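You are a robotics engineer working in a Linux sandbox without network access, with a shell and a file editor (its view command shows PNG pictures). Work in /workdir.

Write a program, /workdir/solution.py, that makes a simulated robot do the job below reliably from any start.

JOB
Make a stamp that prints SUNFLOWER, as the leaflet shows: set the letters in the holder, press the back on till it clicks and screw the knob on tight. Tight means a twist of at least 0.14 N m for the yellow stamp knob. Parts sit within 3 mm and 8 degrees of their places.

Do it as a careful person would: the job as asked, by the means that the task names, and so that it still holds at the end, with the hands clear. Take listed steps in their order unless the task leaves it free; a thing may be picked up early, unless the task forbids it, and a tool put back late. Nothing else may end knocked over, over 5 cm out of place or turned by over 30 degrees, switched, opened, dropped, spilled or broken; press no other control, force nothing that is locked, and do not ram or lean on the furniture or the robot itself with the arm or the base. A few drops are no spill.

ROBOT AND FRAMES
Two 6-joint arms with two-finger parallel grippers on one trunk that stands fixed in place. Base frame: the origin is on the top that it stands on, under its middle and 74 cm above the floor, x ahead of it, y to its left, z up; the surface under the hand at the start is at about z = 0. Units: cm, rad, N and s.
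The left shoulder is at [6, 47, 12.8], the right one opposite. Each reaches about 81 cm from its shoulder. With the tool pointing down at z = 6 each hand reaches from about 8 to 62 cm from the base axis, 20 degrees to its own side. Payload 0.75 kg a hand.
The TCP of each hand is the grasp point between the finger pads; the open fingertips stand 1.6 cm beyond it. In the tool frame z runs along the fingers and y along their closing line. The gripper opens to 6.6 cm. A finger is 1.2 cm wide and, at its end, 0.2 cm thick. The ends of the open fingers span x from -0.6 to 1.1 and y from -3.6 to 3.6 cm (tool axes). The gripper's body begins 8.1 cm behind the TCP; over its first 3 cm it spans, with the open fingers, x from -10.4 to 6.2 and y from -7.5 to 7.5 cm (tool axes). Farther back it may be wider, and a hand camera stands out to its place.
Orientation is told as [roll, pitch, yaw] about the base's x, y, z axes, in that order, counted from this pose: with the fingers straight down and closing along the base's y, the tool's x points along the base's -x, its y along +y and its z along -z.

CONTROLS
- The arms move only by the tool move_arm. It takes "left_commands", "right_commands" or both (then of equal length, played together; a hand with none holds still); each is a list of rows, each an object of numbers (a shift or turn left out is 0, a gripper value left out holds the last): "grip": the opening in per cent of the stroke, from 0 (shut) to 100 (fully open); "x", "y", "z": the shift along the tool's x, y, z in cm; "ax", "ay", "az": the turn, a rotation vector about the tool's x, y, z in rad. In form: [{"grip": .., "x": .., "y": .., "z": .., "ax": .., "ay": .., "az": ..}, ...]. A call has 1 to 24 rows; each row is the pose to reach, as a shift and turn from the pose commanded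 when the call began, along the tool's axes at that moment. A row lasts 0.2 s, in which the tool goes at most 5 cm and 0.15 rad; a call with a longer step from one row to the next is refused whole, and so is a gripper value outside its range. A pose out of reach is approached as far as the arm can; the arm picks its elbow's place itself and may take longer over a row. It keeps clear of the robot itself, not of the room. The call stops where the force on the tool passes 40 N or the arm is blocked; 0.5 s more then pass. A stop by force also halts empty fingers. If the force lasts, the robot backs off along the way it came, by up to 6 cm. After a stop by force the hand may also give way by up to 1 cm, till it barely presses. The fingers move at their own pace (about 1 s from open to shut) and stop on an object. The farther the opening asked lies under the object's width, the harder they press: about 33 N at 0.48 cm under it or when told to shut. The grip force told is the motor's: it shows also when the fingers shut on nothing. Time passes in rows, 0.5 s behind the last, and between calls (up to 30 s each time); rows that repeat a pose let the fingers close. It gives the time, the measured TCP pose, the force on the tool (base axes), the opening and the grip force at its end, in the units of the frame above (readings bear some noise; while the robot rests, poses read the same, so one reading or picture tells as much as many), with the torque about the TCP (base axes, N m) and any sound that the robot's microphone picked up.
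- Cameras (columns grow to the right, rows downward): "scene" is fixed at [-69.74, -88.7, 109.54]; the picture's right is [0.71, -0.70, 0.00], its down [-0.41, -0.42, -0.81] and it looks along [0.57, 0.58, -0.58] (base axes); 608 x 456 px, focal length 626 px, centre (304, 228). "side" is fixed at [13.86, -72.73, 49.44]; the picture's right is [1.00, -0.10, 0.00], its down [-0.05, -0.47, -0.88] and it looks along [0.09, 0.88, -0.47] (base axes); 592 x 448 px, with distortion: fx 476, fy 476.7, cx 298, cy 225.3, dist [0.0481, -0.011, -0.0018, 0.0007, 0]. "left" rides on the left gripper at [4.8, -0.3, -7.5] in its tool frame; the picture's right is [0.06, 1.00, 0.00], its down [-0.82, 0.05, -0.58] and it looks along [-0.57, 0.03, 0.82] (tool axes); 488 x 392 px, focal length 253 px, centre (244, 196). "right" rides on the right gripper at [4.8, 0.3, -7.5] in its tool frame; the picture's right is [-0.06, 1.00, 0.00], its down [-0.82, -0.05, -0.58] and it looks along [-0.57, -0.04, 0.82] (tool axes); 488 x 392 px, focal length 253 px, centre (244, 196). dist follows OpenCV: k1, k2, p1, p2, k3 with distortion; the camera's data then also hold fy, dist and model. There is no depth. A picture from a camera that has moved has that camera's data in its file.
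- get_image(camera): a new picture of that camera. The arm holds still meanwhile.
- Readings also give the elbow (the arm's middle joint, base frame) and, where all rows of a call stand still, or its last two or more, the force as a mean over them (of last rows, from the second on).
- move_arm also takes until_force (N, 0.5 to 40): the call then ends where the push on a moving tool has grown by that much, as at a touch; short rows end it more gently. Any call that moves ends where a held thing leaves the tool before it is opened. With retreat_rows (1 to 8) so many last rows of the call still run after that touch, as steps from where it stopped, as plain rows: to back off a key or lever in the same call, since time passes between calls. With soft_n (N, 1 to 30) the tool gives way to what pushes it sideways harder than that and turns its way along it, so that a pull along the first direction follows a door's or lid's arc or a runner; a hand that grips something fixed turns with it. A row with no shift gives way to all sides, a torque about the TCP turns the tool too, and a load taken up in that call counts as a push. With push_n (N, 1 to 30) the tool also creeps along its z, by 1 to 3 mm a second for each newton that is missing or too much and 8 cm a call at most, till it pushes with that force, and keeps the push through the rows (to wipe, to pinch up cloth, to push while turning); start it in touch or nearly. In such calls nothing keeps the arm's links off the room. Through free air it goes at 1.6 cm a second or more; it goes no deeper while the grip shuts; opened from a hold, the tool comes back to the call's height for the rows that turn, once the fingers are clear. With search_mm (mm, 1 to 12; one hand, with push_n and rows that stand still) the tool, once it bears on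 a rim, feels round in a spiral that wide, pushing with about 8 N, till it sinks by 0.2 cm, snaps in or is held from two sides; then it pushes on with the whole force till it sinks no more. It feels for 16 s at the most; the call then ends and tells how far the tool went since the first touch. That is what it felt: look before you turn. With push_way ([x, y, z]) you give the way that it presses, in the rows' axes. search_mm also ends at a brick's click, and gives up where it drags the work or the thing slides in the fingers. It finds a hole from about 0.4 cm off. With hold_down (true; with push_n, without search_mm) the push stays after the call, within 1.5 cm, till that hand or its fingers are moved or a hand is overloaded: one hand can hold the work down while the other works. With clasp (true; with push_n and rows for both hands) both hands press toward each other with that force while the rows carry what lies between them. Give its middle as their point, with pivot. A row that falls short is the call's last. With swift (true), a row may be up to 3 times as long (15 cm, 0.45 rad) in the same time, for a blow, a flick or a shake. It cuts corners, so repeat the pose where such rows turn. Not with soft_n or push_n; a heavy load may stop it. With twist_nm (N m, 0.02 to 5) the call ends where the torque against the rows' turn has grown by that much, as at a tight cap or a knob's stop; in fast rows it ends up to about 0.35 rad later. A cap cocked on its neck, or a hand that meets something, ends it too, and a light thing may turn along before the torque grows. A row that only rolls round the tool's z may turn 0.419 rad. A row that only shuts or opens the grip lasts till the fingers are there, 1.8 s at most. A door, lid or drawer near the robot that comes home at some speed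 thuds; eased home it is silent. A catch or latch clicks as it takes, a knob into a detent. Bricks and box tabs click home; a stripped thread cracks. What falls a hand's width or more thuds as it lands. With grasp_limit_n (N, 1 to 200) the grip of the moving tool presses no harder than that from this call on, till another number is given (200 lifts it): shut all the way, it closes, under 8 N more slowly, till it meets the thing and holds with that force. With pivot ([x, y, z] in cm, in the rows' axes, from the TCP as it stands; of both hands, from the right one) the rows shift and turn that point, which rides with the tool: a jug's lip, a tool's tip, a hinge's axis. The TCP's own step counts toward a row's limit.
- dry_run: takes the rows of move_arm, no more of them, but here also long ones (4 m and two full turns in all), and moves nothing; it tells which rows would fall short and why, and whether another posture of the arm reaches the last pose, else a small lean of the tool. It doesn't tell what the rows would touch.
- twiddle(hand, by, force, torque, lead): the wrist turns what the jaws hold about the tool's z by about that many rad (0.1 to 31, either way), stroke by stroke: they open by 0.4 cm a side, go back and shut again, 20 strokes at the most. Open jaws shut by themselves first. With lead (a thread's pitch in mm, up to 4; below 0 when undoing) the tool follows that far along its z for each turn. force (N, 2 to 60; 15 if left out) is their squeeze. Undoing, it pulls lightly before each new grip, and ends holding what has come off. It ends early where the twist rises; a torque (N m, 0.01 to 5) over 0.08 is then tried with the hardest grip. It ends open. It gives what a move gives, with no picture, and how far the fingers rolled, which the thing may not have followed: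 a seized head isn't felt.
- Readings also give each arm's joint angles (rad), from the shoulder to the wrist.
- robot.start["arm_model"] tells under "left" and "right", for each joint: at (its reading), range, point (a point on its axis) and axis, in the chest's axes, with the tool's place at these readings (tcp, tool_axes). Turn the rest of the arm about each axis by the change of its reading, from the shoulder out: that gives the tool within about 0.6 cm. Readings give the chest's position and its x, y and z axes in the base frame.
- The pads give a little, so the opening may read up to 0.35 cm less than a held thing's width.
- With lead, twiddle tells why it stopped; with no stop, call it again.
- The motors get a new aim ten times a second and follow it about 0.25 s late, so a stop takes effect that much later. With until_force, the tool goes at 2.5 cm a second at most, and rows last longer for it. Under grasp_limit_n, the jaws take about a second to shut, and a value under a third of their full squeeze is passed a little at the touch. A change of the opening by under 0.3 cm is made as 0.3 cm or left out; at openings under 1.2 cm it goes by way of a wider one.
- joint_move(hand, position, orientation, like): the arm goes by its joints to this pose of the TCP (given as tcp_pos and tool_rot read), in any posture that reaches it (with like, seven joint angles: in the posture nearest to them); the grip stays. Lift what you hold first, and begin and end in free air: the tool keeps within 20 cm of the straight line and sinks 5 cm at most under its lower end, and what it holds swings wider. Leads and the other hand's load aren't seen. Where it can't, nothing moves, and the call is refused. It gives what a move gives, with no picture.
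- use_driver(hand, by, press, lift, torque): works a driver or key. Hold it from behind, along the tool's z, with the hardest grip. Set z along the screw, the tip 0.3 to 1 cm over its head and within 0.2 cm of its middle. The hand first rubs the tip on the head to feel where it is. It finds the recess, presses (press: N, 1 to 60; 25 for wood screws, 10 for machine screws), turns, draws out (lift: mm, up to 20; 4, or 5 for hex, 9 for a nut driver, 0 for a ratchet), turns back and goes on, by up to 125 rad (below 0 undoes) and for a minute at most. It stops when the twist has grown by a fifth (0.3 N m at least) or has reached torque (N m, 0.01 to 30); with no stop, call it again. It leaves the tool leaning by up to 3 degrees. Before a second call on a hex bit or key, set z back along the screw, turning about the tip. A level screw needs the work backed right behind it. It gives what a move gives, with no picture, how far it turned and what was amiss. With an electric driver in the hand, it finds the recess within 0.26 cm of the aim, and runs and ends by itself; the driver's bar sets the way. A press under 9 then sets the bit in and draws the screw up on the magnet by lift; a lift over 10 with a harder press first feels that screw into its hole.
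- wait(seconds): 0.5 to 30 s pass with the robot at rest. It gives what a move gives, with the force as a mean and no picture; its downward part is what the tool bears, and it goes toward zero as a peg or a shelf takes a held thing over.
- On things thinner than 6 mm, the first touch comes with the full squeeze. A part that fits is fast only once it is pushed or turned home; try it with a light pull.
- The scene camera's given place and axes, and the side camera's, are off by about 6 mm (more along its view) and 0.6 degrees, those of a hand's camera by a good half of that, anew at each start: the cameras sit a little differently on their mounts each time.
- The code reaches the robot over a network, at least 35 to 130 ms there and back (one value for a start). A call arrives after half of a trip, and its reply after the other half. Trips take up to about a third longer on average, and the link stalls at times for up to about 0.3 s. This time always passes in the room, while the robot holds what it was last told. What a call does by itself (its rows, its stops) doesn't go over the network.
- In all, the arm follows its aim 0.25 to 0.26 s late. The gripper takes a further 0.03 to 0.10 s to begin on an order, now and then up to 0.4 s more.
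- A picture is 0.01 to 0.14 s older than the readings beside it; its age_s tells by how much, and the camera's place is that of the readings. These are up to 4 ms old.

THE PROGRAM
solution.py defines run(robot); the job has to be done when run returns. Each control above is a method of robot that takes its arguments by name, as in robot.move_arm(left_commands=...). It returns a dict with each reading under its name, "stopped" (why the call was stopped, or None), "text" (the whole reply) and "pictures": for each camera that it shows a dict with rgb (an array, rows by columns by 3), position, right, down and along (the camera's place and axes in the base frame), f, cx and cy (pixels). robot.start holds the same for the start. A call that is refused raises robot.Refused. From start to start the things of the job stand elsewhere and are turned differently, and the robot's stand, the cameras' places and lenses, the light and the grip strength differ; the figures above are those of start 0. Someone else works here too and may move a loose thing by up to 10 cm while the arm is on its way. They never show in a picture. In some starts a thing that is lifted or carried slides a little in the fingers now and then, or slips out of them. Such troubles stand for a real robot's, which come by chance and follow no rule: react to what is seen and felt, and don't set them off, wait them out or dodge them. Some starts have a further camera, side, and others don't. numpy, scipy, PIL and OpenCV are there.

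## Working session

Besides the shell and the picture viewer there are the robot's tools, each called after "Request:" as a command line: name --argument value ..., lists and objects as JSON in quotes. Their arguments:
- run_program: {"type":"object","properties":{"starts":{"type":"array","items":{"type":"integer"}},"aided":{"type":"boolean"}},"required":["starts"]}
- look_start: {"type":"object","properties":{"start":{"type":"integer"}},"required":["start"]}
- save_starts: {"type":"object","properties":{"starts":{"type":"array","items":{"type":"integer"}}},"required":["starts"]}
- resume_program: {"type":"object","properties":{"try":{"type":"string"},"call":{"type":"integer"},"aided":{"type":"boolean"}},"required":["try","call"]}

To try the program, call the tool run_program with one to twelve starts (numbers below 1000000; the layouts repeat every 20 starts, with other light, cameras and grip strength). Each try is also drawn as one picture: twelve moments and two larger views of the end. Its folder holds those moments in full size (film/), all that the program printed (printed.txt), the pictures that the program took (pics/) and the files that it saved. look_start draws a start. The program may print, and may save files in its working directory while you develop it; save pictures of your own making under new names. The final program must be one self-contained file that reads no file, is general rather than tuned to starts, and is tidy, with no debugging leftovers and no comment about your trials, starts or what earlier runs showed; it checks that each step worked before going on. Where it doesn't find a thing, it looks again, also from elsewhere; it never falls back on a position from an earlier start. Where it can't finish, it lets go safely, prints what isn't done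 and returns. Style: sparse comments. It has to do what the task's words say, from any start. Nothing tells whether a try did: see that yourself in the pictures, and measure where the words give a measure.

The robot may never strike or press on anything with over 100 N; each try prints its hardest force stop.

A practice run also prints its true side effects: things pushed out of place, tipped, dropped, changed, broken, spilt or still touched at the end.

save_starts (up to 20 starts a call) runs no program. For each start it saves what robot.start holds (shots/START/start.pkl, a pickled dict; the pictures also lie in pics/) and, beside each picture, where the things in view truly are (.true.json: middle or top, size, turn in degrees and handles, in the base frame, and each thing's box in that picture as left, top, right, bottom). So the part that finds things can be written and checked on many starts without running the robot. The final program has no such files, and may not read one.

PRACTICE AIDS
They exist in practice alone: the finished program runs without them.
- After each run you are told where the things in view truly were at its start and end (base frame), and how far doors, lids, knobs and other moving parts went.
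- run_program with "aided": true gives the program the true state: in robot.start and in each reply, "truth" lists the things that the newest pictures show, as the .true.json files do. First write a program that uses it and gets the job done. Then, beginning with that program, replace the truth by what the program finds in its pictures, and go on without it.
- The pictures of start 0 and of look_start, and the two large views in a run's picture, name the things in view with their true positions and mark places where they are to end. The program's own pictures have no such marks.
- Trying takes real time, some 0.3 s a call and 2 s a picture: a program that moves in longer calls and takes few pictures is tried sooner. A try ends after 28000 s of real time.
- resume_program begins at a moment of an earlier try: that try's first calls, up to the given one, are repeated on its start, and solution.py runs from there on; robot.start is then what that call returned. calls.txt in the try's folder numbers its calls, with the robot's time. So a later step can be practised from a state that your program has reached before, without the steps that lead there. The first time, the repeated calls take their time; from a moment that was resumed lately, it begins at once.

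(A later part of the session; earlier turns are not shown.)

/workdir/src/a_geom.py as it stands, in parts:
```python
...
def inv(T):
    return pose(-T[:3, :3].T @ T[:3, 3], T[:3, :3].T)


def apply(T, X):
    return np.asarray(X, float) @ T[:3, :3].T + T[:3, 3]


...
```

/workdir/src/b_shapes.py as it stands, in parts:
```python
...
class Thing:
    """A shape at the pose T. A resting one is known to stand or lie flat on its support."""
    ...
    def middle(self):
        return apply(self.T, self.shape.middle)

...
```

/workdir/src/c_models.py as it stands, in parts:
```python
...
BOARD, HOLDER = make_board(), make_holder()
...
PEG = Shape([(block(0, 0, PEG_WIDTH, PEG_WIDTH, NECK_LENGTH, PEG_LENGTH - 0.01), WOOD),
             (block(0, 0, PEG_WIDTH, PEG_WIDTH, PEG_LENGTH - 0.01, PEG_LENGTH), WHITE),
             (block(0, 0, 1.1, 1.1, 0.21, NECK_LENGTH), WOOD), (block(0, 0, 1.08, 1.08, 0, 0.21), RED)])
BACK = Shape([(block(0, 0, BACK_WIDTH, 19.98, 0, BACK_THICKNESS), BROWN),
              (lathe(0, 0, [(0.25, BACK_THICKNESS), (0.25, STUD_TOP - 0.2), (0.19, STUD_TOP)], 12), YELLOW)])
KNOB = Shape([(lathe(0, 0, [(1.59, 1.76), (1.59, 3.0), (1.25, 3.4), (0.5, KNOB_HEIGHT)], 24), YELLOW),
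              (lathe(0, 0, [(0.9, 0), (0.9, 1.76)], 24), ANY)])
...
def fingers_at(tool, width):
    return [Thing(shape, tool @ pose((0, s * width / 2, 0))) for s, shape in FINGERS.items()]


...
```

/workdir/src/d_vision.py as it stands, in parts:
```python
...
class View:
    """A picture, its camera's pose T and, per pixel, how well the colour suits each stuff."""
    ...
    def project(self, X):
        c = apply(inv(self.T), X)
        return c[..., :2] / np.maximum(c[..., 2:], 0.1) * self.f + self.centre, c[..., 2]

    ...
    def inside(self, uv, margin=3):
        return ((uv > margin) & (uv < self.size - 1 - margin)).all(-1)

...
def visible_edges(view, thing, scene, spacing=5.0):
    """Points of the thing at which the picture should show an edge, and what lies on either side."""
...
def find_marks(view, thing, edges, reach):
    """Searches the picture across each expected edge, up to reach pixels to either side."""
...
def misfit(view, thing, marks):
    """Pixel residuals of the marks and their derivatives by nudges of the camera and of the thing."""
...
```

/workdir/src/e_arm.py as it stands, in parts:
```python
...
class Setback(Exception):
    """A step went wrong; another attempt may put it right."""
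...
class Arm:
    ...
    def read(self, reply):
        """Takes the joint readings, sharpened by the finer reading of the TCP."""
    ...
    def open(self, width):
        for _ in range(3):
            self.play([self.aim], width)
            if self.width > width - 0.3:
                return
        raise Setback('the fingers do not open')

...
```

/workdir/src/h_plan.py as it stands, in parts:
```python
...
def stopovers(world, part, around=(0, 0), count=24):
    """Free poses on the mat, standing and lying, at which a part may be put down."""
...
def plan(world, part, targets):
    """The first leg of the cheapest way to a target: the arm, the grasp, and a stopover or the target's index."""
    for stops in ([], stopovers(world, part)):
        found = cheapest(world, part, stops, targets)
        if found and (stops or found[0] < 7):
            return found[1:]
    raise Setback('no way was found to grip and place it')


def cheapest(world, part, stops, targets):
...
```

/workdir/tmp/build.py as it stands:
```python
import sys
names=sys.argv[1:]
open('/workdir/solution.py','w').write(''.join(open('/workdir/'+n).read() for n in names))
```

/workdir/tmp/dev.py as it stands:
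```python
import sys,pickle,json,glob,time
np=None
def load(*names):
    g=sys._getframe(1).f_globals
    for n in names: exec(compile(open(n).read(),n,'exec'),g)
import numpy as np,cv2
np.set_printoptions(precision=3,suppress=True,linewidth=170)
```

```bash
            r=getattr(s.r,k)(**a); NOW[1]+=1; NOW[0]=r.get('time',NOW[0]) or NOW[0]; TR.update(truth(r)); s.last=r
            t=[l for l in r['text'].split('\n') if not l.startswith(('left_','right_','chest','left joints','right joints'))]
            side='left' if 'left_commands' in a or a.get('hand')=='left' else 'right'
            print(NOW[1],k,side if k!='get_image' else '',{x:(len(y) if 'commands' in x else y) for x,y in a.items() if x not in('position','orientation')},*([r[side+x] for x in('_tcp_pos','_ft_force','_ft_torque','_width')] if k!='get_image' else []),' | '.join(t)[:400],file=s.f,flush=True)
            if len(t)>1 and k!='get_image': say('   !!',' | '.join(t[1:])[:200])
            return r
        return call
KIND={PEG:'peg',BACK:'back',KNOB:'knob',HOLDER:'holder',BOARD:'board'}
def label(p):
    if p.shape is not PEG: return KIND[p.shape]
    l=list(GLYPHS)[p.ink.max(1).argmax()]; return l if p.reads(l) else l.lower()+'?'
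def offset():
    return np.r_[TR['stamp board']['centre'][:2],0] if 'stamp board' in TR else None
def err(p):
    B=offset()
    if B is None: return ''
    d,n=min((norm(np.array(t['centre'])-B-p.middle()),n) for n,t in TR.items() if KIND[p.shape] in n) if any(KIND[p.shape] in n for n in TR) else (99,'')
    return f'/{n[7] if p.shape is PEG else ""}{d*10:.0f}'
def mm(d): return (d*[10,10,10,1000,1000,1000]).round(1)
def wrapm(cls,name,before=None,after=None):
    f=getattr(cls,name) if isinstance(cls,type) else cls[name]
    def g(*a,**k):
        if before: before(*a,**k)
        r=f(*a,**k)
        if after: after(r,*a,**k)
        return r
    if isinstance(cls,type): setattr(cls,name,g)
    else: cls[name]=g
SH={}
_look=World.look
def look(self,arm,picture=None):
    picture=picture or self.robot.get_image(camera=arm.side)['pictures'][arm.side]; before=arm.tool(); SH.clear(); old=list(self.parts); t=time.process_time()
    state=pickle.dumps(([(KIND[p.shape],{k:v for k,v in vars(p).items() if k!='shape'},p is arm.load) for p in self.parts],{k:v for k,v in vars(arm).items() if k not in('robot','lens','window','load','reply')},self.holder.T))
    v=_look(self,arm,picture)
    say('look',len(LOG),arm.side[0],f'{time.process_time()-t:.1f}s',SH.get('cam'),'mv',mm(gap(before,arm.tool()))[:3],' '.join(f"{'+' if p not in old else ''}{label(p)}{'' if p.resting else '~'}{'*' if p is arm.load else ''}:{SH.get(id(p),0):.2f}{err(p)}" for p in self.parts if id(p) in SH or p not in old),*[f'LOST {label(p)}:{SH.get(id(p),0):.2f}{err(p)}' for p in old if p not in self.parts])
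    LOG.append(dict(side=arm.side,tag=str(NOW[1]),pic=dict(picture,rgb=cv2.imencode('.png',picture['rgb'])[1]),T=v.T,w=arm.width,mount=arm.mount,truth=dict(TR),things=[(KIND[p.shape],p.T) for p in self.things()],labels=[label(p) for p in self.parts],B=offset(),state=state))
    return v
World.look=look
wrapm(World,'refit',after=lambda r,s,v,p,*a:SH.update({id(p):r[0]}))
def _al(r,movers,*a):
    if isinstance(movers[0][0],View): SH['cam']=f'{r[1][0,0]:.2f}/{r[1][0,1]:.0f} h{r[1][1,1]:.0f}'
wrapm(globals(),'align',after=_al)
wrapm(globals(),'plan',before=lambda *a:SH.update(t=time.process_time()),after=lambda r,w,p,t:say('PLAN',label(p),p.middle(),f'up{p.T[2,2]:.2f}',r[0].side,'pitch',np.arcsin((p.T@r[1].T)[2,0])/DEG,'cost',r[1].cost,'final' if r[2] is None else ('stop',r[2][:3,3].round(1).tolist(),round(r[2][2,2],2)),f"{time.process_time()-SH['t']:.1f}s"))
for n in('set_letter','press_back','screw_knob','inspect','scan','put_down','tighten'):
    wrapm(Job,n,before=lambda s,*a,n=n:say('>>',n,*[label(x) if isinstance(x,Thing) else x for x in a if not isinstance(x,(Arm,np.ndarray))]))
def _rel(tag):
    def f(r,s,arm,target,*a):
        if arm.load: say('  ',tag,mm(gap(target(),arm.tool()@arm.grip)),arm.wrench()[:3])
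    return f
wrapm(Job,'lower',after=_rel('lower')); wrapm(Job,'feel_in',before=lambda *a:_rel('before')(None,*a),after=_rel('felt'))
wrapm(Job,'pick',after=lambda r,s,arm,p,g:say('   picked',arm.width,mm(gap(g.T,inv(arm.grip)))))
wrapm(Arm,'bear',after=lambda r,a,f:say('   bear',f,a.wrench(),a.tool()[:3,3]))
wrapm(Arm,'roll',after=lambda r,a,*x,**k:say('   roll',x[0],a.q[5],a.wrench(),a.width,a.tool()[:3,3]))
def _init(self,*a):
    Exception.__init__(self,*a); say('SETBACK',*a,[f.name for f in traceback.extract_stack()[-5:-1]]); BACKS.append(f'{NOW[0]:.0f}:{a[0][:28]}')
BACKS=[]; Setback.__init__=_init
_run=run
def run(robot):
    try: _run(Spy(robot))
    finally:
        pickle.dump(LOG,open('log.pkl','wb')); print(f't{NOW[0]:.0f} real{time.time()-T0:.0f} cpu{time.process_time():.0f} looks{len(LOG)}',BACKS[:12])
E
cat > mk.sh <<'E'
#!/bin/bash
cd /workdir; python tmp/build.py src/[a-i]_*.py "$@" && python -c "import ast;ast.parse(open('solution.py').read())" && wc -l solution.py
E
chmod +x mk.sh; ./mk.sh tmp/hook.py
cat > tmp/fake.py <<'E'
from dev import *
import os; os.chdir('/workdir/tmp'); load('/workdir/solution.py')
class R:
    Refused=Exception
    def __init__(s,k): s.start=pickle.load(open(f'/workdir/shots/{k}/start.pkl','rb'))
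if __name__=='__main__':
  for k in map(int,sys.argv[1:]):
    j=Job(R(k)); w=j.world
    t=time.time(); g,arm,T=next(viewpoints(w,w.cells,EZ,w.unseen+1e-6,34)); print(g,arm.side,T[:3,3],w.unseen.sum(),time.time()-t)
    t=time.time(); p=route(w,arm,arm.joints(T)); print(len(p),time.time()-t)
    for p in w.parts:
        t=time.time()
        try: plan(w,p,[w.holder.T@flat(0,7,SEATED_Z,0)] if p.shape is PEG else [w.holder.T@flat(0,0,POST_Z+1.2*(p.shape is KNOB),y) for y in(0,np.pi)])
        except Setback: pass
  print(open('log.txt').read())
E
python tmp/fake.py 0 3
```

```text
1832 solution.py
80.80577080692763 left [-2.456 24.056 16.372] 255.4393695986433 0.07028603553771973
9 0.00225067138671875
79.52438456555114 right [ -6.687 -25.637  14.877] 257.89365846634547 0.06263899803161621
14 0.003736734390258789
   0.0 c0 look 0 l 3.4s 0.63/527 h95 mv [2.4, 2.8, -1.1] +l?:0.00 +o?:0.00 +r?:0.00 +a?:0.00 +f?:0.00 +s?:0.00 +d?:0.00 +knob:0.00
   0.0 c0 look 1 r 1.7s 0.78/550 h71 mv [-5.9, -10.9, -0.2] s?:0.90 knob:0.95 +W:0.00 +y?:0.00 +back~:0.00
   0.0 c0 PLAN l? [-11.49, -3.5, 3.04] up1.00 left pitch 0.01 cost 0.0 final 1.3s
   0.0 c0 PLAN o? [-10.01, 25.97, 3.24] up1.00 left pitch -15.0 cost 0.0 final 1.2s
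   0.0 c0 PLAN r? [-7.0, 23.98, 3.04] up1.00 left pitch -0.01 cost 0.0 final 1.3s
   0.0 c0 PLAN a? [-3.01, 21.49, 3.24] up1.00 left pitch 0.0 cost 0.0 final 1.3s
   0.0 c0 PLAN f? [-3.21, 30.29, 3.04] up1.00 left pitch 0.01 cost 0.0 final 1.4s
   0.0 c0 PLAN s? [3.03, -13.98, 3.04] up1.00 right pitch -15.0 cost 0.0 final 1.3s
   0.0 c0 PLAN d? [8.72, 10.81, 3.04] up1.00 left pitch 0.0 cost 0.0 final 1.4s
   0.0 c0 PLAN knob [-2.18, 3.8, 2.64] up1.00 left pitch -0.0 cost 0.0 final 1.9s
   0.0 c0 PLAN W [-4.57, -12.38, 3.04] up1.00 right pitch -15.0 cost 0.0 final 1.3s
   0.0 c0 PLAN y? [-2.98, -21.49, 3.24] up1.00 right pitch -14.99 cost 0.0 final 1.4s
   0.0 c0 PLAN back [8.05, -5.79, 1.9] up1.00 right pitch -14.96 cost 0.4 final 1.4s
   0.0 c0 look 2 l 1.3s 0.76/584 h0 mv [9.0, -9.9, -0.2] +A:0.00 +o?:0.00 +s?:0.00 +knob:0.00 +back~:0.00
   0.0 c0 look 3 r 1.3s 0.79/473 h0 mv [-4.7, -0.5, 1.0] s?:0.88 knob:0.78 back~:0.98 +a?:0.00 +w?:0.00
   0.0 c0 PLAN A [-2.99, 21.48, 3.24] up1.00 left pitch 0.04 cost 0.0 final 0.7s
   0.0 c0 PLAN o? [3.01, 14.68, 3.04] up1.00 left pitch 0.02 cost 0.0 final 0.7s
   0.0 c0 PLAN s? [6.22, -13.5, 3.04] up1.00 right pitch -14.99 cost 0.0 final 0.6s
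   0.0 c0 PLAN knob [0.55, -9.27, 2.64] up1.00 right pitch -0.02 cost 0.0 final 1.3s
   0.0 c0 PLAN back [5.48, 7.02, 1.84] up1.00 left pitch -15.04 cost 0.4 final 1.2s
   0.0 c0 PLAN a? [-2.94, -21.47, 3.24] up1.00 right pitch -15.01 cost 0.0 final 0.7s
   0.0 c0 PLAN w? [0.02, -22.61, 3.04] up1.00 right pitch -14.99 cost 0.0 final 0.8s
```

```bash
cd /workdir; cat > tmp/sub.py <<'E'
def sub(f,a,b):
    f='/workdir/src/'+f if '/' not in f else f
    s=open(f).read(); assert s.count(a)==1,(f,a,s.count(a)); open(f,'w').write(s.replace(a,b))
E
python - <<'E'
import sys; sys.path.insert(0,'tmp'); from sub import sub
sub('h_plan.py','''    for stops in ([], stopovers(world, part)):
        found = cheapest(world, part, stops, targets)
        if found and (stops or found[0] < 7):
            return found[1:]
    raise Setback('no way was found to grip and place it')
''','''    found = cheapest(world, part, [], targets)
    if not found or found[0] > 8:
        found = cheapest(world, part, stopovers(world, part), targets) or found
    if not found:
        raise Setback('no way was found to grip and place it')
    return found[1:]
''')
E
./mk.sh tmp/hook.py
```

```text
1833 solution.py
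```

Request:
run_program --starts '[0]' --aided true

```text
start 0: the program ran to its end; ended at 829 s after 524 calls; force stops 0; side effects: none; picture: runs/018_start0/film.png
truly, at the start (base frame, cm): letter o peg middle [45.2, 13.8, 3.1], turned 159.0 degrees; letter f peg middle [33.3, 33.3, 3.1], turned -78.0 degrees; letter s peg middle [39.5, -11.0, 3.1], turned -136.0 degrees; letter w peg middle [31.9, -9.4, 3.1], turned 165.0 degrees; letter e peg middle [17.5, 8.4, 2.2], turned -113.0 degrees; letter r peg middle [29.5, 27.0, 3.1], turned 16.0 degrees; letter n peg middle [19.6, 19.5, 2.2], turned -80.0 degrees; letter l peg middle [25.0, -0.5, 3.1], turned -165.0 degrees; letter u peg middle [17.3, -19.6, 2.2], turned 101.0 degrees; stamp back middle [44.5, -2.8, 2.0], turned -91.0 degrees; yellow stamp knob middle [34.3, 6.8, 2.7], turned -151.0 degrees; letter y peg middle [33.5, -18.5, 3.3], turned -90.0 degrees; letter a peg middle [33.5, 24.5, 3.3], turned -90.0 degrees; letter holder middle [29.0, 3.0, 4.1], turned -90.0 degrees; letter d peg middle [26.5, 29.0, 3.3], turned -90.0 degrees; stamp board middle [36.5, 3.0, 1.4], turned -90.0 degrees
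truly, at the end (base frame, cm): letter o peg middle [29.0, 1.2, 3.4], turned 91.0 degrees; letter f peg middle [29.0, 4.7, 3.4], turned -90.0 degrees; letter s peg middle [29.0, 10.0, 3.4], turned -90.0 degrees; letter w peg middle [29.0, -0.5, 3.4], turned -90.0 degrees; letter e peg middle [29.0, -2.3, 3.4], turned -89.0 degrees; letter r peg middle [29.0, -4.0, 3.4], turned -90.0 degrees; letter n peg middle [29.0, 6.5, 3.4], turned -90.0 degrees; letter l peg middle [29.0, 3.0, 3.4], turned -90.0 degrees; letter u peg middle [29.0, 8.2, 3.4], turned -90.0 degrees; stamp back middle [29.0, 3.0, 6.6], turned -90.0 degrees; yellow stamp knob middle [35.3, 8.9, 2.3], turned -153.0 degrees; letter d peg middle [26.5, 29.0, 3.3], turned -90.0 degrees; letter a peg middle [33.5, 24.5, 3.3], turned -90.0 degrees; letter y peg middle [33.5, -18.5, 3.3], turned -90.0 degrees
Not done: the knob is not tight: it is not where it was seen
t829 real1195 cpu123 looks154 ['95:it does not go in', '149:it is not down in its slot', '273:it is not down in its slot', '311:it is not down in its slot', '380:it is not down in its slot', '414:it is not down in its slot', '485:it is not down in its slot', '721:it is not where it was seen', '737:it is not where it was seen', '752:it is not where it was seen', '765:it is not where it was seen', '780:it is not where it was seen']
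```

```bash
cd /workdir; head -110 runs/018_start0/log.txt | cut -c1-230
```

```text
   0.0 c0 look 0 l 2.0s 0.63/526 h96 mv [2.4, 2.7, -1.1] +l?:0.00/l1 +o?:0.00/d1 +r?:0.00/r1 +a?:0.00/a1 +f?:0.00/f1 +s?:0.00/s1 +d?:0.00/o1 +knob:0.00/1
   0.0 c0 look 1 r 0.8s 0.78/546 h63 mv [-5.9, -10.9, -0.2] s?:0.90/s1 knob:0.91/1 +W:0.00/w1 +y?:0.00/y1 +back~:0.00/1
   0.0 c0 >> scan 8
  12.4 c5 look 2 l 0.5s 0.83/673 h38 mv [-0.4, -0.6, -0.1] A:0.91/a1 f?:0.80/f1 o?:1.00/o1 back~:0.82/1 +N:0.00/n1
  12.4 c5 >> scan 8
  16.2 c7 look 3 l 0.5s 0.85/458 h95 mv [-0.6, -0.4, -2.2] L:1.00/l1 S:0.87/s1 knob:0.96/1 W:0.87/w1 back~:0.95/1 +U:0.00/u1 +E:0.00/e1
  16.2 c7 >> scan 8
  25.3 c10 look 4 r 0.3s 0.94/614 h0 mv [-2.0, -2.0, -1.5] Y:0.93/y1 back~:0.82/1 U:0.85/u1
  25.3 c10 >> scan 8
  32.8 c13 look 5 l 0.4s 0.83/622 h0 mv [0.2, 1.0, 0.2] d?:0.87/d1 R:0.74/r1 A:0.96/a1 F:0.85/f1 o?:0.74/o1 back~:0.53/1
  32.8 c13 >> scan 8
  37.0 c15 look 6 l 0.5s 0.78/551 h197 mv [-0.4, -1.4, 0.3] S:0.42/s1 O:0.89/o1 knob:0.79/1 back~:0.95/1
  37.0 c15 >> scan 8
  41.1 c17 look 7 l 0.7s 0.81/626 h225 mv [0.5, 0.6, -0.6] L:0.97/l1 S:0.87/s1 knob:0.92/1 W:0.86/w1 back~:0.83/1 +f?~:0.00/l42
  41.1 c17 >> scan 8
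  45.2 c19 look 8 l 0.6s 0.84/626 h99 mv [-0.2, -0.0, -0.1] d?:0.88/d1 O:0.89/o1 knob:1.00/1 back~:0.76/1 N:0.92/n1 E:0.90/e1
  45.2 c19 >> scan 8
  48.3 c21 >> set_letter 0
  48.3 c21 PLAN S [3.01, -13.99, 3.04] up1.00 right pitch -14.98 cost 0.0 final 0.0s
  56.7 c24 look 9 r 0.3s 0.91/411 h9 mv [-0.2, 1.0, 0.5] S:0.88/s1 knob:0.90/1 W:0.97/w1 back~:0.89/1
  59.3 c26 look 10 r 0.3s 0.86/324 h0 mv [-0.1, -0.2, 0.1] S:0.95/s1 W:1.00/w1 back~:0.90/1
  64.0 c30 look 11 r 0.3s 0.87/425 h38 mv [0.3, 0.1, 0.2] S*:0.89/s1 knob:0.98/1 back~:0.72/1
  64.0 c30    picked 1.38 [-0.1, -0.0, -0.2, -7.7, 14.5, 2.2]
  67.8 c32 look 12 r 0.5s 0.86/364 h82 mv [1.7, 1.0, -0.5] R:0.86/r1 F:0.88/f1 S*:0.98/s0 O:0.78/o1 knob:0.86/1 N:0.79/n1 E:0.88/e1
  70.6 c34 look 13 r 0.5s 0.85/354 h82 mv [-0.2, -0.0, 0.3] R:0.94/r1 F:0.93/f1 S*:0.99/s1 O:0.88/o1 knob:0.92/1 N:0.78/n1 E:0.77/e1
  74.4 c38    lower [0.6, 1.0, 49.7, 7.3, -5.9, 0.3] [4.0, 6.8, 0.6]
  76.2 c40 look 14 r 0.5s 0.80/322 h96 mv [-0.0, 0.1, 0.5] R:0.94/r1 F:0.95/f1 S*:0.92/s1 knob:0.90/1 N:0.58/n1 E:0.91/e1
  76.2 c40    lower [0.7, -0.3, 26.9, -0.5, -4.3, -0.8] [0.9, 2.0, 1.4]
  81.8 c45    before [0.9, 0.8, 21.1, 8.8, -6.1, 0.5] [-1.3, -1.2, 0.4]
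  94.6 c49 SETBACK it does not go in ['g', 'set_letter', 'g', 'feel_in']
  98.5 c53 look 15 r 0.5s 0.88/385 h64 mv [0.1, -0.1, -0.9] R:0.93/r1 F:0.93/f1 S*:0.93/s0 O:0.82/o1 knob:0.83/1 N:0.88/n1 E:0.95/e1
  98.5 c53 >> put_down
 102.8 c55 look 16 r 0.5s 0.87/323 h191 mv [-0.5, 0.2, 0.3] d?:0.96/d1 R:0.88/r1 S*:0.89/s0 O:0.75/o1 knob:0.97/1 E:0.84/e1
 105.7 c57 look 17 r 0.5s 0.88/204 h245 mv [-0.1, -0.3, -0.3] d?:0.90/d1 R:0.87/r1 F:1.00/f1 S*:0.94/s1 knob:0.93/1 E:0.85/e1
 111.3 c61 look 18 r 0.6s 0.82/311 h221 mv [-0.2, 0.3, 0.1] d?:0.76/d1 R:0.81/r1 F:0.97/f1 S:1.00/s1 O:0.68/o1 knob:0.95/1 E:0.85/e1
 111.3 c61 >> set_letter 0
 111.3 c61 PLAN S [-11.87, 3.28, 3.04] up1.00 left pitch 0.0 cost 0.0 final 0.0s
 122.0 c64 look 19 l 1.5s 0.78/368 h177 mv [-0.0, 0.3, -0.1] L:0.90/l1 S:0.99/s1 knob:0.69/1 U:0.84/u1 E:0.88/e1
 125.8 c66 look 20 l 0.6s 0.74/262 h223 mv [-0.1, -0.0, -0.3] L:0.87/l1 S:1.00/s1 knob:0.70/1 U:0.79/u1 E:0.89/e1
 129.7 c69 look 21 l 0.8s 0.82/345 h152 mv [0.2, 0.4, -0.1] L:1.00/l1 S*:0.82/s0 knob:0.85/1 back~:0.87/1 E:0.94/e1 +l?~:0.00/l66
 129.7 c69    picked 1.38 [0.8, -0.1, 1.0, -2.6, 1.6, 3.7]
 132.1 c71 look 22 l 0.9s 0.81/407 h110 mv [0.0, -0.3, 0.3] S*:0.92/s1 knob:0.96/1 W:0.73/w1 Y:0.87/y1 back~:0.63/1 E:0.86/e1 r?~:0.47/l42
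 134.9 c73 look 23 l 0.9s 0.79/384 h119 mv [-0.1, -0.1, 0.2] S*:0.85/s1 knob:0.90/1 W:0.82/w1 Y:0.85/y1 back~:0.79/8 E:0.86/e1 e?~:0.62/l50 +y?~:0.00/w50 LOST r?:0.31/l42
 134.9 c73    lower [-0.6, 0.5, 45.2, 3.4, -1.9, -1.8] [-0.9, -0.6, 1.4]
 137.7 c75 look 24 l 0.7s 0.77/365 h125 mv [-0.2, 0.0, 0.0] S*:0.85/s0 knob:0.91/1 W:0.83/w1 Y:0.71/y1 back~:0.94/8 E:0.84/e1 r?~:1.00/l51 LOST y?:0.38/w50
 139.3 c76    lower [0.3, 0.4, 26.0, -0.6, 0.2, -1.3] [1.8, -3.4, -0.6]
 142.1 c78    before [-0.4, 0.3, 17.0, 0.8, 1.2, -0.7] [-1.3, 0.1, -1.0]
 144.3 c79    felt [-0.3, 0.7, 6.5, 5.2, 3.6, -0.0] [1.6, -2.0, 1.1]
 148.7 c83 look 25 l 1.4s 0.77/420 h145 mv [0.2, 0.2, -0.6] S~:0.97/s2 knob:0.86/1 W:0.76/w1 Y:0.66/y1 back~:0.93/7 E:0.86/e1 w?~:1.00/l50
 148.7 c83 SETBACK it is not down in its slot ['run', 'make', 'g', 'set_letter']
 152.5 c85 >> set_letter 0
 152.5 c85 PLAN S [-7.49, 7.14, 3.55] up1.00 left pitch 0.58 cost 0.0 final 0.0s
 153.9 c87 look 26 l 1.5s 0.77/448 h157 mv [-0.0, -0.3, 0.9] L:0.87/l1 S~:0.96/s2 knob:0.91/1 W:0.80/w1 Y:0.79/y1 back~:0.92/7 E:0.84/e1 w?~:1.00/l50
 157.5 c89 look 27 l 0.7s 0.82/406 h195 mv [0.1, -0.0, -0.4] L:0.77/l1 S~:1.00/s0 W:0.84/w1 E:0.67/e1 w?~:0.81/l51
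 163.9 c95 look 28 l 0.9s 0.81/397 h113 mv [0.0, 0.3, -0.2] S~*:0.97/s1 O:0.40/o1 knob:0.96/1 W:0.79/w1 Y:0.90/y1 back~:0.94/6 E:0.82/e1 w?~:1.00/l51
 163.9 c95    picked 1.38 [0.2, -0.1, -0.2, -2.4, -2.8, 0.7]
 166.1 c97 look 29 l 0.7s 0.79/389 h114 mv [0.0, -0.1, 0.3] S~*:0.95/s1 knob:1.00/1 W:0.78/w1 Y:0.90/y1 back~:0.94/6 E:0.86/e1
 168.6 c99 look 30 l 2.2s 0.80/392 h118 mv [-0.2, -0.2, -0.3] S~*:0.94/s1 knob:0.96/1 W:0.77/w1 Y:0.93/y1 back~:0.93/6 E:0.77/e1 w?~:0.98/l49
 168.6 c99    lower [-0.7, 0.4, 45.7, -2.5, 2.1, -1.3] [1.0, -0.5, 1.4]
 172.7 c101 look 31 l 1.3s 0.80/353 h126 mv [0.0, 0.1, 0.3] S~*:0.94/s1 knob:0.88/1 W:0.79/w1 Y:0.86/y1 back~:0.89/6 E:0.83/e1 w?~:1.00/l49
 172.7 c101    lower [-0.6, 0.7, 25.0, 4.0, 3.0, 0.8] [0.1, -0.4, 2.3]
 175.9 c102    before [-0.3, 0.0, 16.5, 4.3, 3.2, 0.7] [0.0, -0.5, 1.7]
 178.2 c103    felt [-0.1, 0.4, 9.1, 3.0, 1.2, 2.6] [0.0, 0.1, 1.6]
 182.7 c107 look 32 l 1.4s 0.79/417 h137 mv [0.1, -0.1, -0.1] S~:0.99/s1 knob:0.95/1 W:0.73/w1 Y:0.69/y1 back~:0.87/6 E:0.80/e1 w?~:1.00/l48
 186.6 c109 >> set_letter 1
 186.6 c109 PLAN U [-19.19, -22.58, 2.15] up1.00 right pitch -15.04 cost 0.0 final 0.0s
 197.4 c113 look 33 r 0.3s 0.91/411 h0 mv [0.6, -0.5, -1.2] U:0.92/u1
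 200.2 c115 look 34 r 0.4s 0.95/304 h0 mv [0.9, -0.2, 0.7] U:0.92/u1
 205.0 c119 look 35 r 0.4s 0.90/420 h0 mv [-0.6, 0.2, -0.5] U*:0.86/u1
 205.0 c119    picked 1.38 [0.2, 0.1, -0.4, 5.0, -21.6, -0.0]
 212.3 c122 look 36 r 0.6s 0.85/350 h80 mv [-0.6, -0.7, 0.2] R:0.93/r1 F:0.92/f1 S:1.00/s1 O:0.89/o1 knob:0.99/1 N:0.74/n1 U*:0.94/u1 E:0.86/e1
 214.8 c124 look 37 r 0.5s 0.85/339 h83 mv [0.8, 0.2, 0.2] R:0.84/r1 F:0.95/f1 O:0.87/o1 knob:1.00/1 N:0.22/n1 U*:0.92/u0 E:0.86/e1
 214.8 c124    lower [-0.1, -1.1, 45.5, -8.7, 1.1, 3.7] [-0.4, -1.1, 2.0]
 217.2 c126 look 38 r 0.6s 0.82/311 h106 mv [-0.2, -0.1, -0.0] d?:0.77/d3 R:0.90/r1 A:0.64/a2 F:0.92/f1 O:0.81/o1 knob:0.97/1 U*:0.96/u1 E:0.85/e1
 217.2 c126    lower [-0.2, 0.3, 26.0, -1.1, 2.2, 3.2] [-1.0, -1.7, 0.5]
 220.6 c128    before [0.1, 0.1, 17.7, 1.1, 1.5, -3.2] [-1.1, -4.2, -0.1]
 222.8 c129    felt [0.4, 0.3, 10.0, 1.3, -1.8, -1.8] [-0.6, -0.9, 1.4]
 227.4 c133 look 39 r 0.7s 0.82/342 h125 mv [0.2, 0.2, 0.0] d?:0.93/d2 R:0.83/r1 A:0.98/a2 F:1.00/f1 S:1.00/s1 O:0.84/o1 knob:0.96/0 U~:0.90/u0 E:0.92/e1
 230.6 c135 >> set_letter 2
 230.6 c135 PLAN N [-16.89, 16.49, 2.15] up1.00 left pitch -14.93 cost 0.0 final 0.0s
 240.2 c138 look 40 l 0.6s 0.78/524 h26 mv [-0.8, -0.9, 0.0] L:0.83/l1 N:0.91/n1 E:1.00/e1
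 243.0 c140 look 41 l 0.5s 0.71/386 h39 mv [0.4, -0.2, -0.1] L:0.84/l1 N:0.93/n1 E:0.90/e1 w?~:0.65/l52
 247.2 c143 look 42 l 0.5s 0.81/501 h15 mv [0.2, 1.2, 0.7] L:0.94/l1 O:0.44/o1 Y:0.81/y1 N*:0.84/n2
 247.2 c143    picked 1.38 [1.1, 0.0, -0.7, -0.2, -6.7, 1.6]
 250.8 c145 look 43 l 0.9s 0.80/315 h78 mv [0.3, -0.2, -0.5] L:0.57/l4 S:1.00/s1 knob:0.88/0 W:0.66/w1 Y:1.00/y1 back~:0.93/3 N*:0.98/n2 U:0.99/u1 E:0.90/e1 w?~:0.90/u48
 253.7 c147 look 44 l 1.3s 0.81/307 h94 mv [-0.0, -0.0, 0.0] S:1.00/s1 knob:0.81/0 W:0.85/w1 back~:0.93/3 N*:0.87/n2 U:1.00/u1 E:0.73/e1
 253.7 c147    lower [1.1, 0.9, 45.8, 18.4, -4.8, -4.4] [0.4, -0.3, 1.9]
 256.8 c149 look 45 l 1.3s 0.83/298 h118 mv [-0.1, -0.3, 0.1] S:0.99/s1 knob:0.80/0 W:0.78/w1 Y:0.86/y1 back~:0.97/3 N*:0.99/n2 U:0.83/u1 E:0.54/e1
 256.8 c149    lower [0.2, -0.4, 25.3, 0.8, -1.8, -3.0] [0.7, 0.4, 1.0]
 263.2 c154    before [-0.0, 0.7, 17.8, 2.0, -1.1, -0.2] [1.3, -1.7, -0.1]
 268.7 c156    felt [-0.1, 1.2, 10.8, 5.1, 3.2, -3.7] [1.8, -4.4, -0.5]
 273.3 c160 look 46 l 1.4s 0.80/328 h122 mv [0.1, 0.2, -0.3] S:1.00/s0 knob:0.81/0 W:0.76/w1 Y:0.85/y1 back~:0.92/3 N~:0.88/n2 U:0.99/u1 E:0.66/e1 +l?~:0.00/w61
 273.3 c160 SETBACK it is not down in its slot ['run', 'make', 'g', 'set_letter']
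 277.2 c162 >> set_letter 2
 277.2 c162 PLAN N [-7.52, 3.79, 3.56] up1.00 left pitch -12.25 cost 0.0 final 0.0s
 278.4 c164 look 47 l 1.7s 0.80/328 h128 mv [0.1, 0.0, -0.0] S:0.99/s0 knob:0.79/0 W:0.69/w1 Y:0.82/y1 back~:0.90/3 N~:0.99/n1 U:0.99/u1 E:0.72/e1 l?~:0.66/w61
 282.1 c166 look 48 l 0.9s 0.74/282 h146 mv [-0.2, -0.1, 0.0] S:0.98/s0 knob:0.76/1 W:0.80/w1 Y:0.85/y1 back~:0.56/3 N~:1.00/n1 U:1.00/u1 LOST l?:0.32/w61
 287.4 c170 look 49 l 0.8s 0.80/317 h76 mv [0.2, -0.0, 0.0] L:0.68/l4 S:1.00/s1 knob:0.83/0 W:0.78/w3 back~:0.94/2 N~*:0.98/n1 U:0.99/u1 E:0.89/e1 w?~:1.00/u46
 287.4 c170    picked 1.38 [0.7, 0.0, -0.2, -0.5, -17.8, 1.1]
 289.5 c172 look 50 l 0.8s 0.81/315 h71 mv [0.0, 0.3, 0.1] L:0.69/l4 S:1.00/s1 knob:0.86/0 W:0.81/w3 Y:0.95/y1 back~:0.96/2 N~*:0.98/n1 U:1.00/u1 E:0.92/e1 w?~:0.80/u45
 292.3 c174 look 51 l 0.8s 0.80/302 h92 mv [-0.1, -0.2, 0.2] S:0.99/s1 knob:0.86/0 W:0.83/w4 Y:0.93/y1 back~:0.96/2 N~*:0.87/n1 U:0.98/u1 E:0.72/e1 w?~:0.06/u45
 292.3 c174    lower [-0.0, -0.3, 45.1, 1.1, -4.0, 1.0] [0.1, -0.3, 2.1]
 294.9 c176 look 52 l 1.0s 0.85/297 h111 mv [-0.2, -0.1, -0.1] S:0.99/s1 knob:0.82/0 W:0.85/w4 Y:0.90/y1 back~:0.97/2 N~*:0.98/n2 U:0.99/u1 E:0.51/e1
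 294.9 c176    lower [-0.1, 0.8, 24.8, 9.2, -4.7, -2.4] [0.4, -0.7, 1.5]
 301.1 c181    before [-1.4, -0.0, 17.3, 0.7, 4.5, -0.1] [1.3, -2.0, -0.5]
 306.8 c183    felt [0.1, 1.4, 10.2, 2.2, 2.2, -0.1] [2.7, -6.5, -0.1]
 311.4 c187 look 53 l 1.6s 0.78/316 h128 mv [0.2, 0.3, -0.2] S:0.99/s1 knob:0.73/0 W:0.82/w3 Y:0.93/y1 back~:0.93/2 N~:0.90/n3 U:0.98/u1 E:0.58/e1
 311.4 c187 SETBACK it is not down in its slot ['run', 'make', 'g', 'set_letter']
 315.5 c189 >> set_letter 2
 315.5 c189 PLAN N [-7.53, 3.79, 3.58] up1.00 left pitch -13.09 cost 0.0 final 0.0s
```

View /workdir/runs/018_start0/film.png

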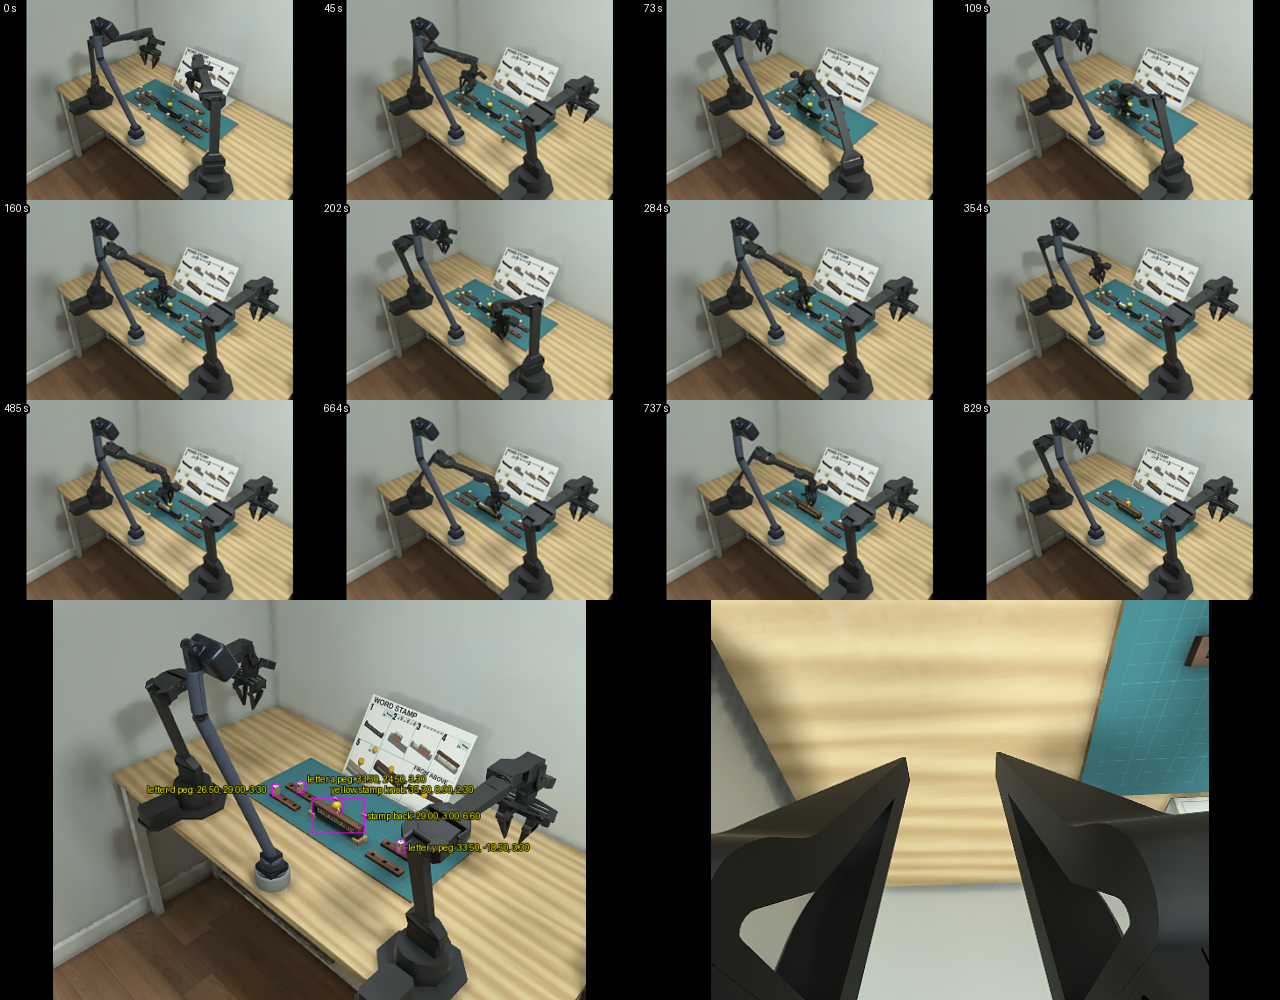

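```bash
cd /workdir; grep -n "press_back" runs/018_start0/log.txt; sed -n '/press_back/,$p' runs/018_start0/log.txt | cut -c1-200 | head -50; sed -n '36,50p' runs/018_start0/texts.txt | cut -c1-220
```

```text
252: 671.8 c435 >> press_back
 671.8 c435 >> press_back
 671.8 c435 PLAN back [8.03, -5.78, 1.88] up1.00 right pitch -14.78 cost 0.4 final 0.0s
 681.3 c438 look 124 r 0.3s 0.80/431 h38 mv [0.0, 0.1, -0.0] back~:1.00/1
 684.3 c440 look 125 r 0.3s 0.75/357 h0 mv [-0.2, -0.1, -0.1] back~:0.95/1
 688.0 c443 look 126 r 0.4s 0.83/295 h54 mv [0.4, 0.3, 0.5] F:0.65/f1 knob:1.00/0 back~*:0.82/1
 688.0 c443    picked 2.48 [0.4, -0.1, 1.0, -1.2, 5.6, -9.2]
 690.8 c445 look 127 r 0.4s 0.88/340 h0 mv [0.3, -0.1, -0.5] D:0.88/d1 A:0.74/a1 knob:0.98/0 back~*:0.86/1
 692.9 c447 look 128 r 0.4s 0.88/348 h0 mv [-0.5, -0.2, -0.1] D:0.71/d1 A:0.94/a1 knob:0.95/0 back~*:0.83/0
 692.9 c447    lower [0.2, 0.3, 14.4, 1.6, 0.6, 2.0] [0.2, -0.1, 1.2]
 692.9 c447    before [0.2, 0.3, 14.4, 1.6, 0.6, 2.0] [0.2, -0.1, 1.2]
 696.1 c448    felt [0.1, 0.5, 2.2, 0.2, 0.8, 4.7] [-0.4, -1.4, 2.8]
 697.3 c449    bear 6 [0.6, -0.1, 8.7, -0.26, -0.04, 0.04] [-7.45, -0.2, 7.67]
 698.5 c450    bear 12 [-1.2, -0.5, 9.2, 0.24, -0.21, -0.04] [-7.46, -0.23, 7.67]
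 699.7 c451    bear 18 [-0.7, -1.3, 15.9, 0.18, -0.1, -0.02] [-7.49, -0.24, 7.63]
 700.8 c452    !! heard: snap
 700.8 c452    bear 23 [3.3, 6.8, 22.3, -0.17, -0.05, 0.01] [-7.53, -0.22, 7.52]
 702.0 c453    bear 10 [-2.2, -4.0, 8.7, -0.05, 0.02, -0.04] [-7.51, -0.24, 7.53]
 703.2 c454    bear 0 [-0.8, -2.2, 6.9, -0.02, 0.04, -0.01] [-7.5, -0.22, 7.55]
 706.0 c457 look 129 r 0.4s 0.86/447 h0 mv [0.2, 0.2, 0.2] D:0.96/d1 A:0.97/a1 knob:0.97/0 back~:0.94/2
 709.0 c459 >> screw_knob
 709.0 c459 PLAN knob [-2.19, 3.79, 2.67] up1.00 left pitch 0.08 cost 0.0 final 0.0s
 718.3 c462 look 130 l 0.4s 0.82/465 h0 mv [0.2, -0.4, 0.6] knob:0.74/0 back:0.31/1
 721.4 c464 look 131 l 0.5s 0.75/312 h0 mv [-0.0, -0.1, 0.0] back:0.97/0 LOST knob:0.33/0
 721.4 c464 SETBACK it is not where it was seen ['fetch', 'g', 'pick', 'recheck']
 725.4 c466 >> screw_knob
 725.4 c466 >> scan 8
 727.5 c468 look 132 l 0.6s 0.86/749 h0 mv [0.4, 0.3, -0.4] back:0.81/0
 727.5 c468 >> scan 8
 731.5 c470 look 133 l 0.5s 0.81/723 h59 mv [-0.5, 0.0, -0.5] A:0.87/a1 back:0.93/0 Y~:0.90/y0 +knob:0.00/1
 731.5 c470 PLAN knob [-2.15, 3.82, 2.64] up1.00 left pitch 0.0 cost 0.0 final 0.0s
 734.1 c472 look 134 l 0.5s 0.84/473 h0 mv [0.1, 0.0, 0.8] back:0.41/0 knob:0.65/1
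 737.3 c474 look 135 l 0.6s 0.76/338 h0 mv [0.2, -0.5, -0.0] back:0.92/0 LOST knob:0.30/1
 737.3 c474 SETBACK it is not where it was seen ['fetch', 'g', 'pick', 'recheck']
 741.4 c476 >> screw_knob
 741.4 c476 >> scan 8
 744.3 c478 look 136 l 0.5s 0.80/648 h0 mv [-0.2, 0.8, -0.7] back:0.82/0 +knob:0.00/1
 744.3 c478 PLAN knob [-2.19, 3.78, 2.64] up1.00 left pitch -0.0 cost 0.0 final 0.0s
 748.3 c480 look 137 l 0.4s 0.83/463 h0 mv [0.0, -0.3, 0.7] back:0.32/0 knob:0.71/1
 751.5 c482 look 138 l 0.6s 0.72/281 h0 mv [0.4, -0.4, 0.2] back:0.90/0 LOST knob:0.36/1
 751.5 c482 SETBACK it is not where it was seen ['fetch', 'g', 'pick', 'recheck']
 755.5 c484 >> screw_knob
 755.5 c484 >> scan 8
 758.9 c486 look 139 l 0.5s 0.80/758 h26 mv [-0.5, 1.0, -1.2] back:0.89/0 Y~:0.95/y0 +knob:0.00/1
 758.9 c486 PLAN knob [-2.17, 3.78, 2.64] up1.00 left pitch -0.0 cost 0.0 final 0.0s
 762.1 c488 look 140 l 0.5s 0.85/490 h0 mv [0.2, -1.1, 1.2] back:0.33/0 knob:0.65/1
 765.2 c490 look 141 l 0.6s 0.74/335 h0 mv [-0.0, 0.1, -0.0] back:0.88/0 LOST knob:0.34/1
 765.2 c490 SETBACK it is not where it was seen ['fetch', 'g', 'pick', 'recheck']
 769.3 c492 >> screw_knob
 769.3 c492 >> scan 8
 773.2 c494 look 142 l 0.5s 0.82/625 h0 mv [-0.2, 0.6, -0.2] A:0.97/a1 back:0.86/1 +knob:0.00/1
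36 move_arm right {'right_commands': 1} [28.48, 11.15, 11.3] [-0.3, -1.6, 0.8] [-0.04, 0.05, 0.01] 1.38 time: 72.8
37 move_arm right {'right_commands': 1} [28.54, 11.13, 10.86] [-3.4, -7.1, -1.4] [0.08, -0.07, -0.01] 1.38 time: 73.6
38 move_arm right {'right_commands': 1} [28.54, 11.22, 11.43] [4.0, 6.8, 0.6] [-0.03, -0.01, -0.03] 1.38 time: 74.4
39 move_arm right {'right_commands': 6} [28.59, 11.09, 9.2] [0.9, 2.0, 1.4] [-0.04, 0.01, -0.05] 1.38 time: 76.2
40 get_image  {'camera': 'right'} taken
41 move_arm right {'right_commands': 6} [28.63, 11.12, 8.34] [0.5, 1.1, 1.2] [-0.1, 0.03, 0.05] 1.38 time: 78.6
42 move_arm right {'right_commands': 1} [28.63, 11.11, 8.3] [-2.6, -6.9, -0.9] [0.07, -0.05, -0.01] 1.38 time: 79.4
43 move_arm right {'right_commands': 1} [28.55, 11.2, 8.2] [2.2, 4.1, 1.5] [-0.1, -0.03, -0.02] 1.38 time: 80.2
44 move_arm right {'right_commands': 1} [28.56, 11.08, 8.55] [2.3, 5.8, -0.2] [0.0, 0.03, -0.06] 1.38 time: 81.0
45 move_arm right {'right_commands': 1} [28.62, 11.15, 8.63] [-1.3, -1.2, 0.4] [-0.02, 0.03, -0.03] 1.38 time: 81.8
46 move_arm right {'right_commands': 10} [28.72, 11.25, 7.8] [1.0, 2.7, 12.1] [-0.37, -0.03, 0.03] 1.38 time: 84.4
47 move_arm right {'right_commands': 14} [28.74, 11.21, 8.05] [0.4, 0.2, 1.2] [-0.08, 0.04, 0.03] 1.38 time: 87.8
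48 move_arm right {'right_commands': 14} [28.61, 11.14, 7.74] [-3.1, -7.2, -1.2] [0.09, -0.01, 0.02] 1.38 time: 91.2
49 move_arm right {'right_commands': 14} [28.73, 11.15, 7.81] [-2.3, -7.0, 0.6] [0.01, -0.02, -0.02] 1.38 time: 94.6
50 move_arm left {'left_commands': 3} [33.7, 50.3, 26.24] [-2.3, 0.1, -2.1] [0.02, -0.08, 0.02] 6.6 time: 95.7
```

```bash
cd /workdir; cat > tmp/lg.py <<'E'
from dev import *
load(*sorted(glob.glob('/workdir/src/[a-i]_*.py')))
SHAPES={'peg':PEG,'back':BACK,'knob':KNOB,'holder':HOLDER,'board':BOARD}
def entries(run):
    L=pickle.load(open(glob.glob(f'/workdir/runs/{run}*/log.pkl')[0],'rb'))
    return L
def picture(e):
    p=e['pic']; return dict(p,rgb=cv2.imdecode(p['rgb'],1)) if p['rgb'].ndim<3 else p
def mkview(e):
    v=View(picture(e)); v.T=e['T']; v.fingers=fingers_at(inv(e['mount']),e['w']); return v
def things(e): return [Thing(SHAPES[n],T) for n,T in e['things']]
def overlay(v,sc,show,S=2,gam=.75):
    im=cv2.resize((255*(v.rgb[...,::-1]/255)**gam).clip(0,255).astype(np.uint8),None,fx=S,fy=S,interpolation=cv2.INTER_CUBIC)
    for t in show:
        ed=visible_edges(v,t,sc,3. if t.shape.radius<8 else 5.)
        if not len(ed.points): continue
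        m=find_marks(v,t,ed,2); r=misfit(v,t,m)[0]; uv=v.project(apply(t.T,ed.points))[0]
        for p,w,x in zip(uv,m.weight,r): cv2.circle(im,tuple(((p+.5)*S*8-4).astype(int)),9,(0,255,0) if w>.1 and abs(x)<1 else (0,0,255) if w>.1 else (255,0,255),-1,cv2.LINE_AA,3)
    return im
def grid(ims,cols,out='/workdir/tmp/a.png'):
    while len(ims)%cols: ims.append(ims[0]*0)
    cv2.imwrite(out,np.vstack([np.hstack(ims[i:i+cols]) for i in range(0,len(ims),cols)]))
if __name__=='__main__':
    L=entries(sys.argv[1]); S=float(sys.argv[2]); ims=[]
    for a in sys.argv[4:]:
        e=L[int(a.rstrip('r'))]; v=mkview(e); sc=things(e)
        im=overlay(v,sc,[] if a[-1]=='r' else sc[1:],S)[:int(300*S)][::-1,::-1].copy(); cv2.putText(im,a,(5,15),0,.5,(0,0,255),1)
        for t,l in zip(sc[2:],e['labels']):
            uv,d=v.project(t.middle())
            if d>1 and v.inside(uv) and a[-1]!='r': cv2.putText(im,l,(int((488-uv[0])*S)+12,int((300-uv[1])*S)),0,.5,(0,255,255),1)
        ims.append(im)
    grid(ims,int(sys.argv[3]))
E
python tmp/lg.py 018 1.6 2 130 131r 25 7
```

```text
(no output)
```

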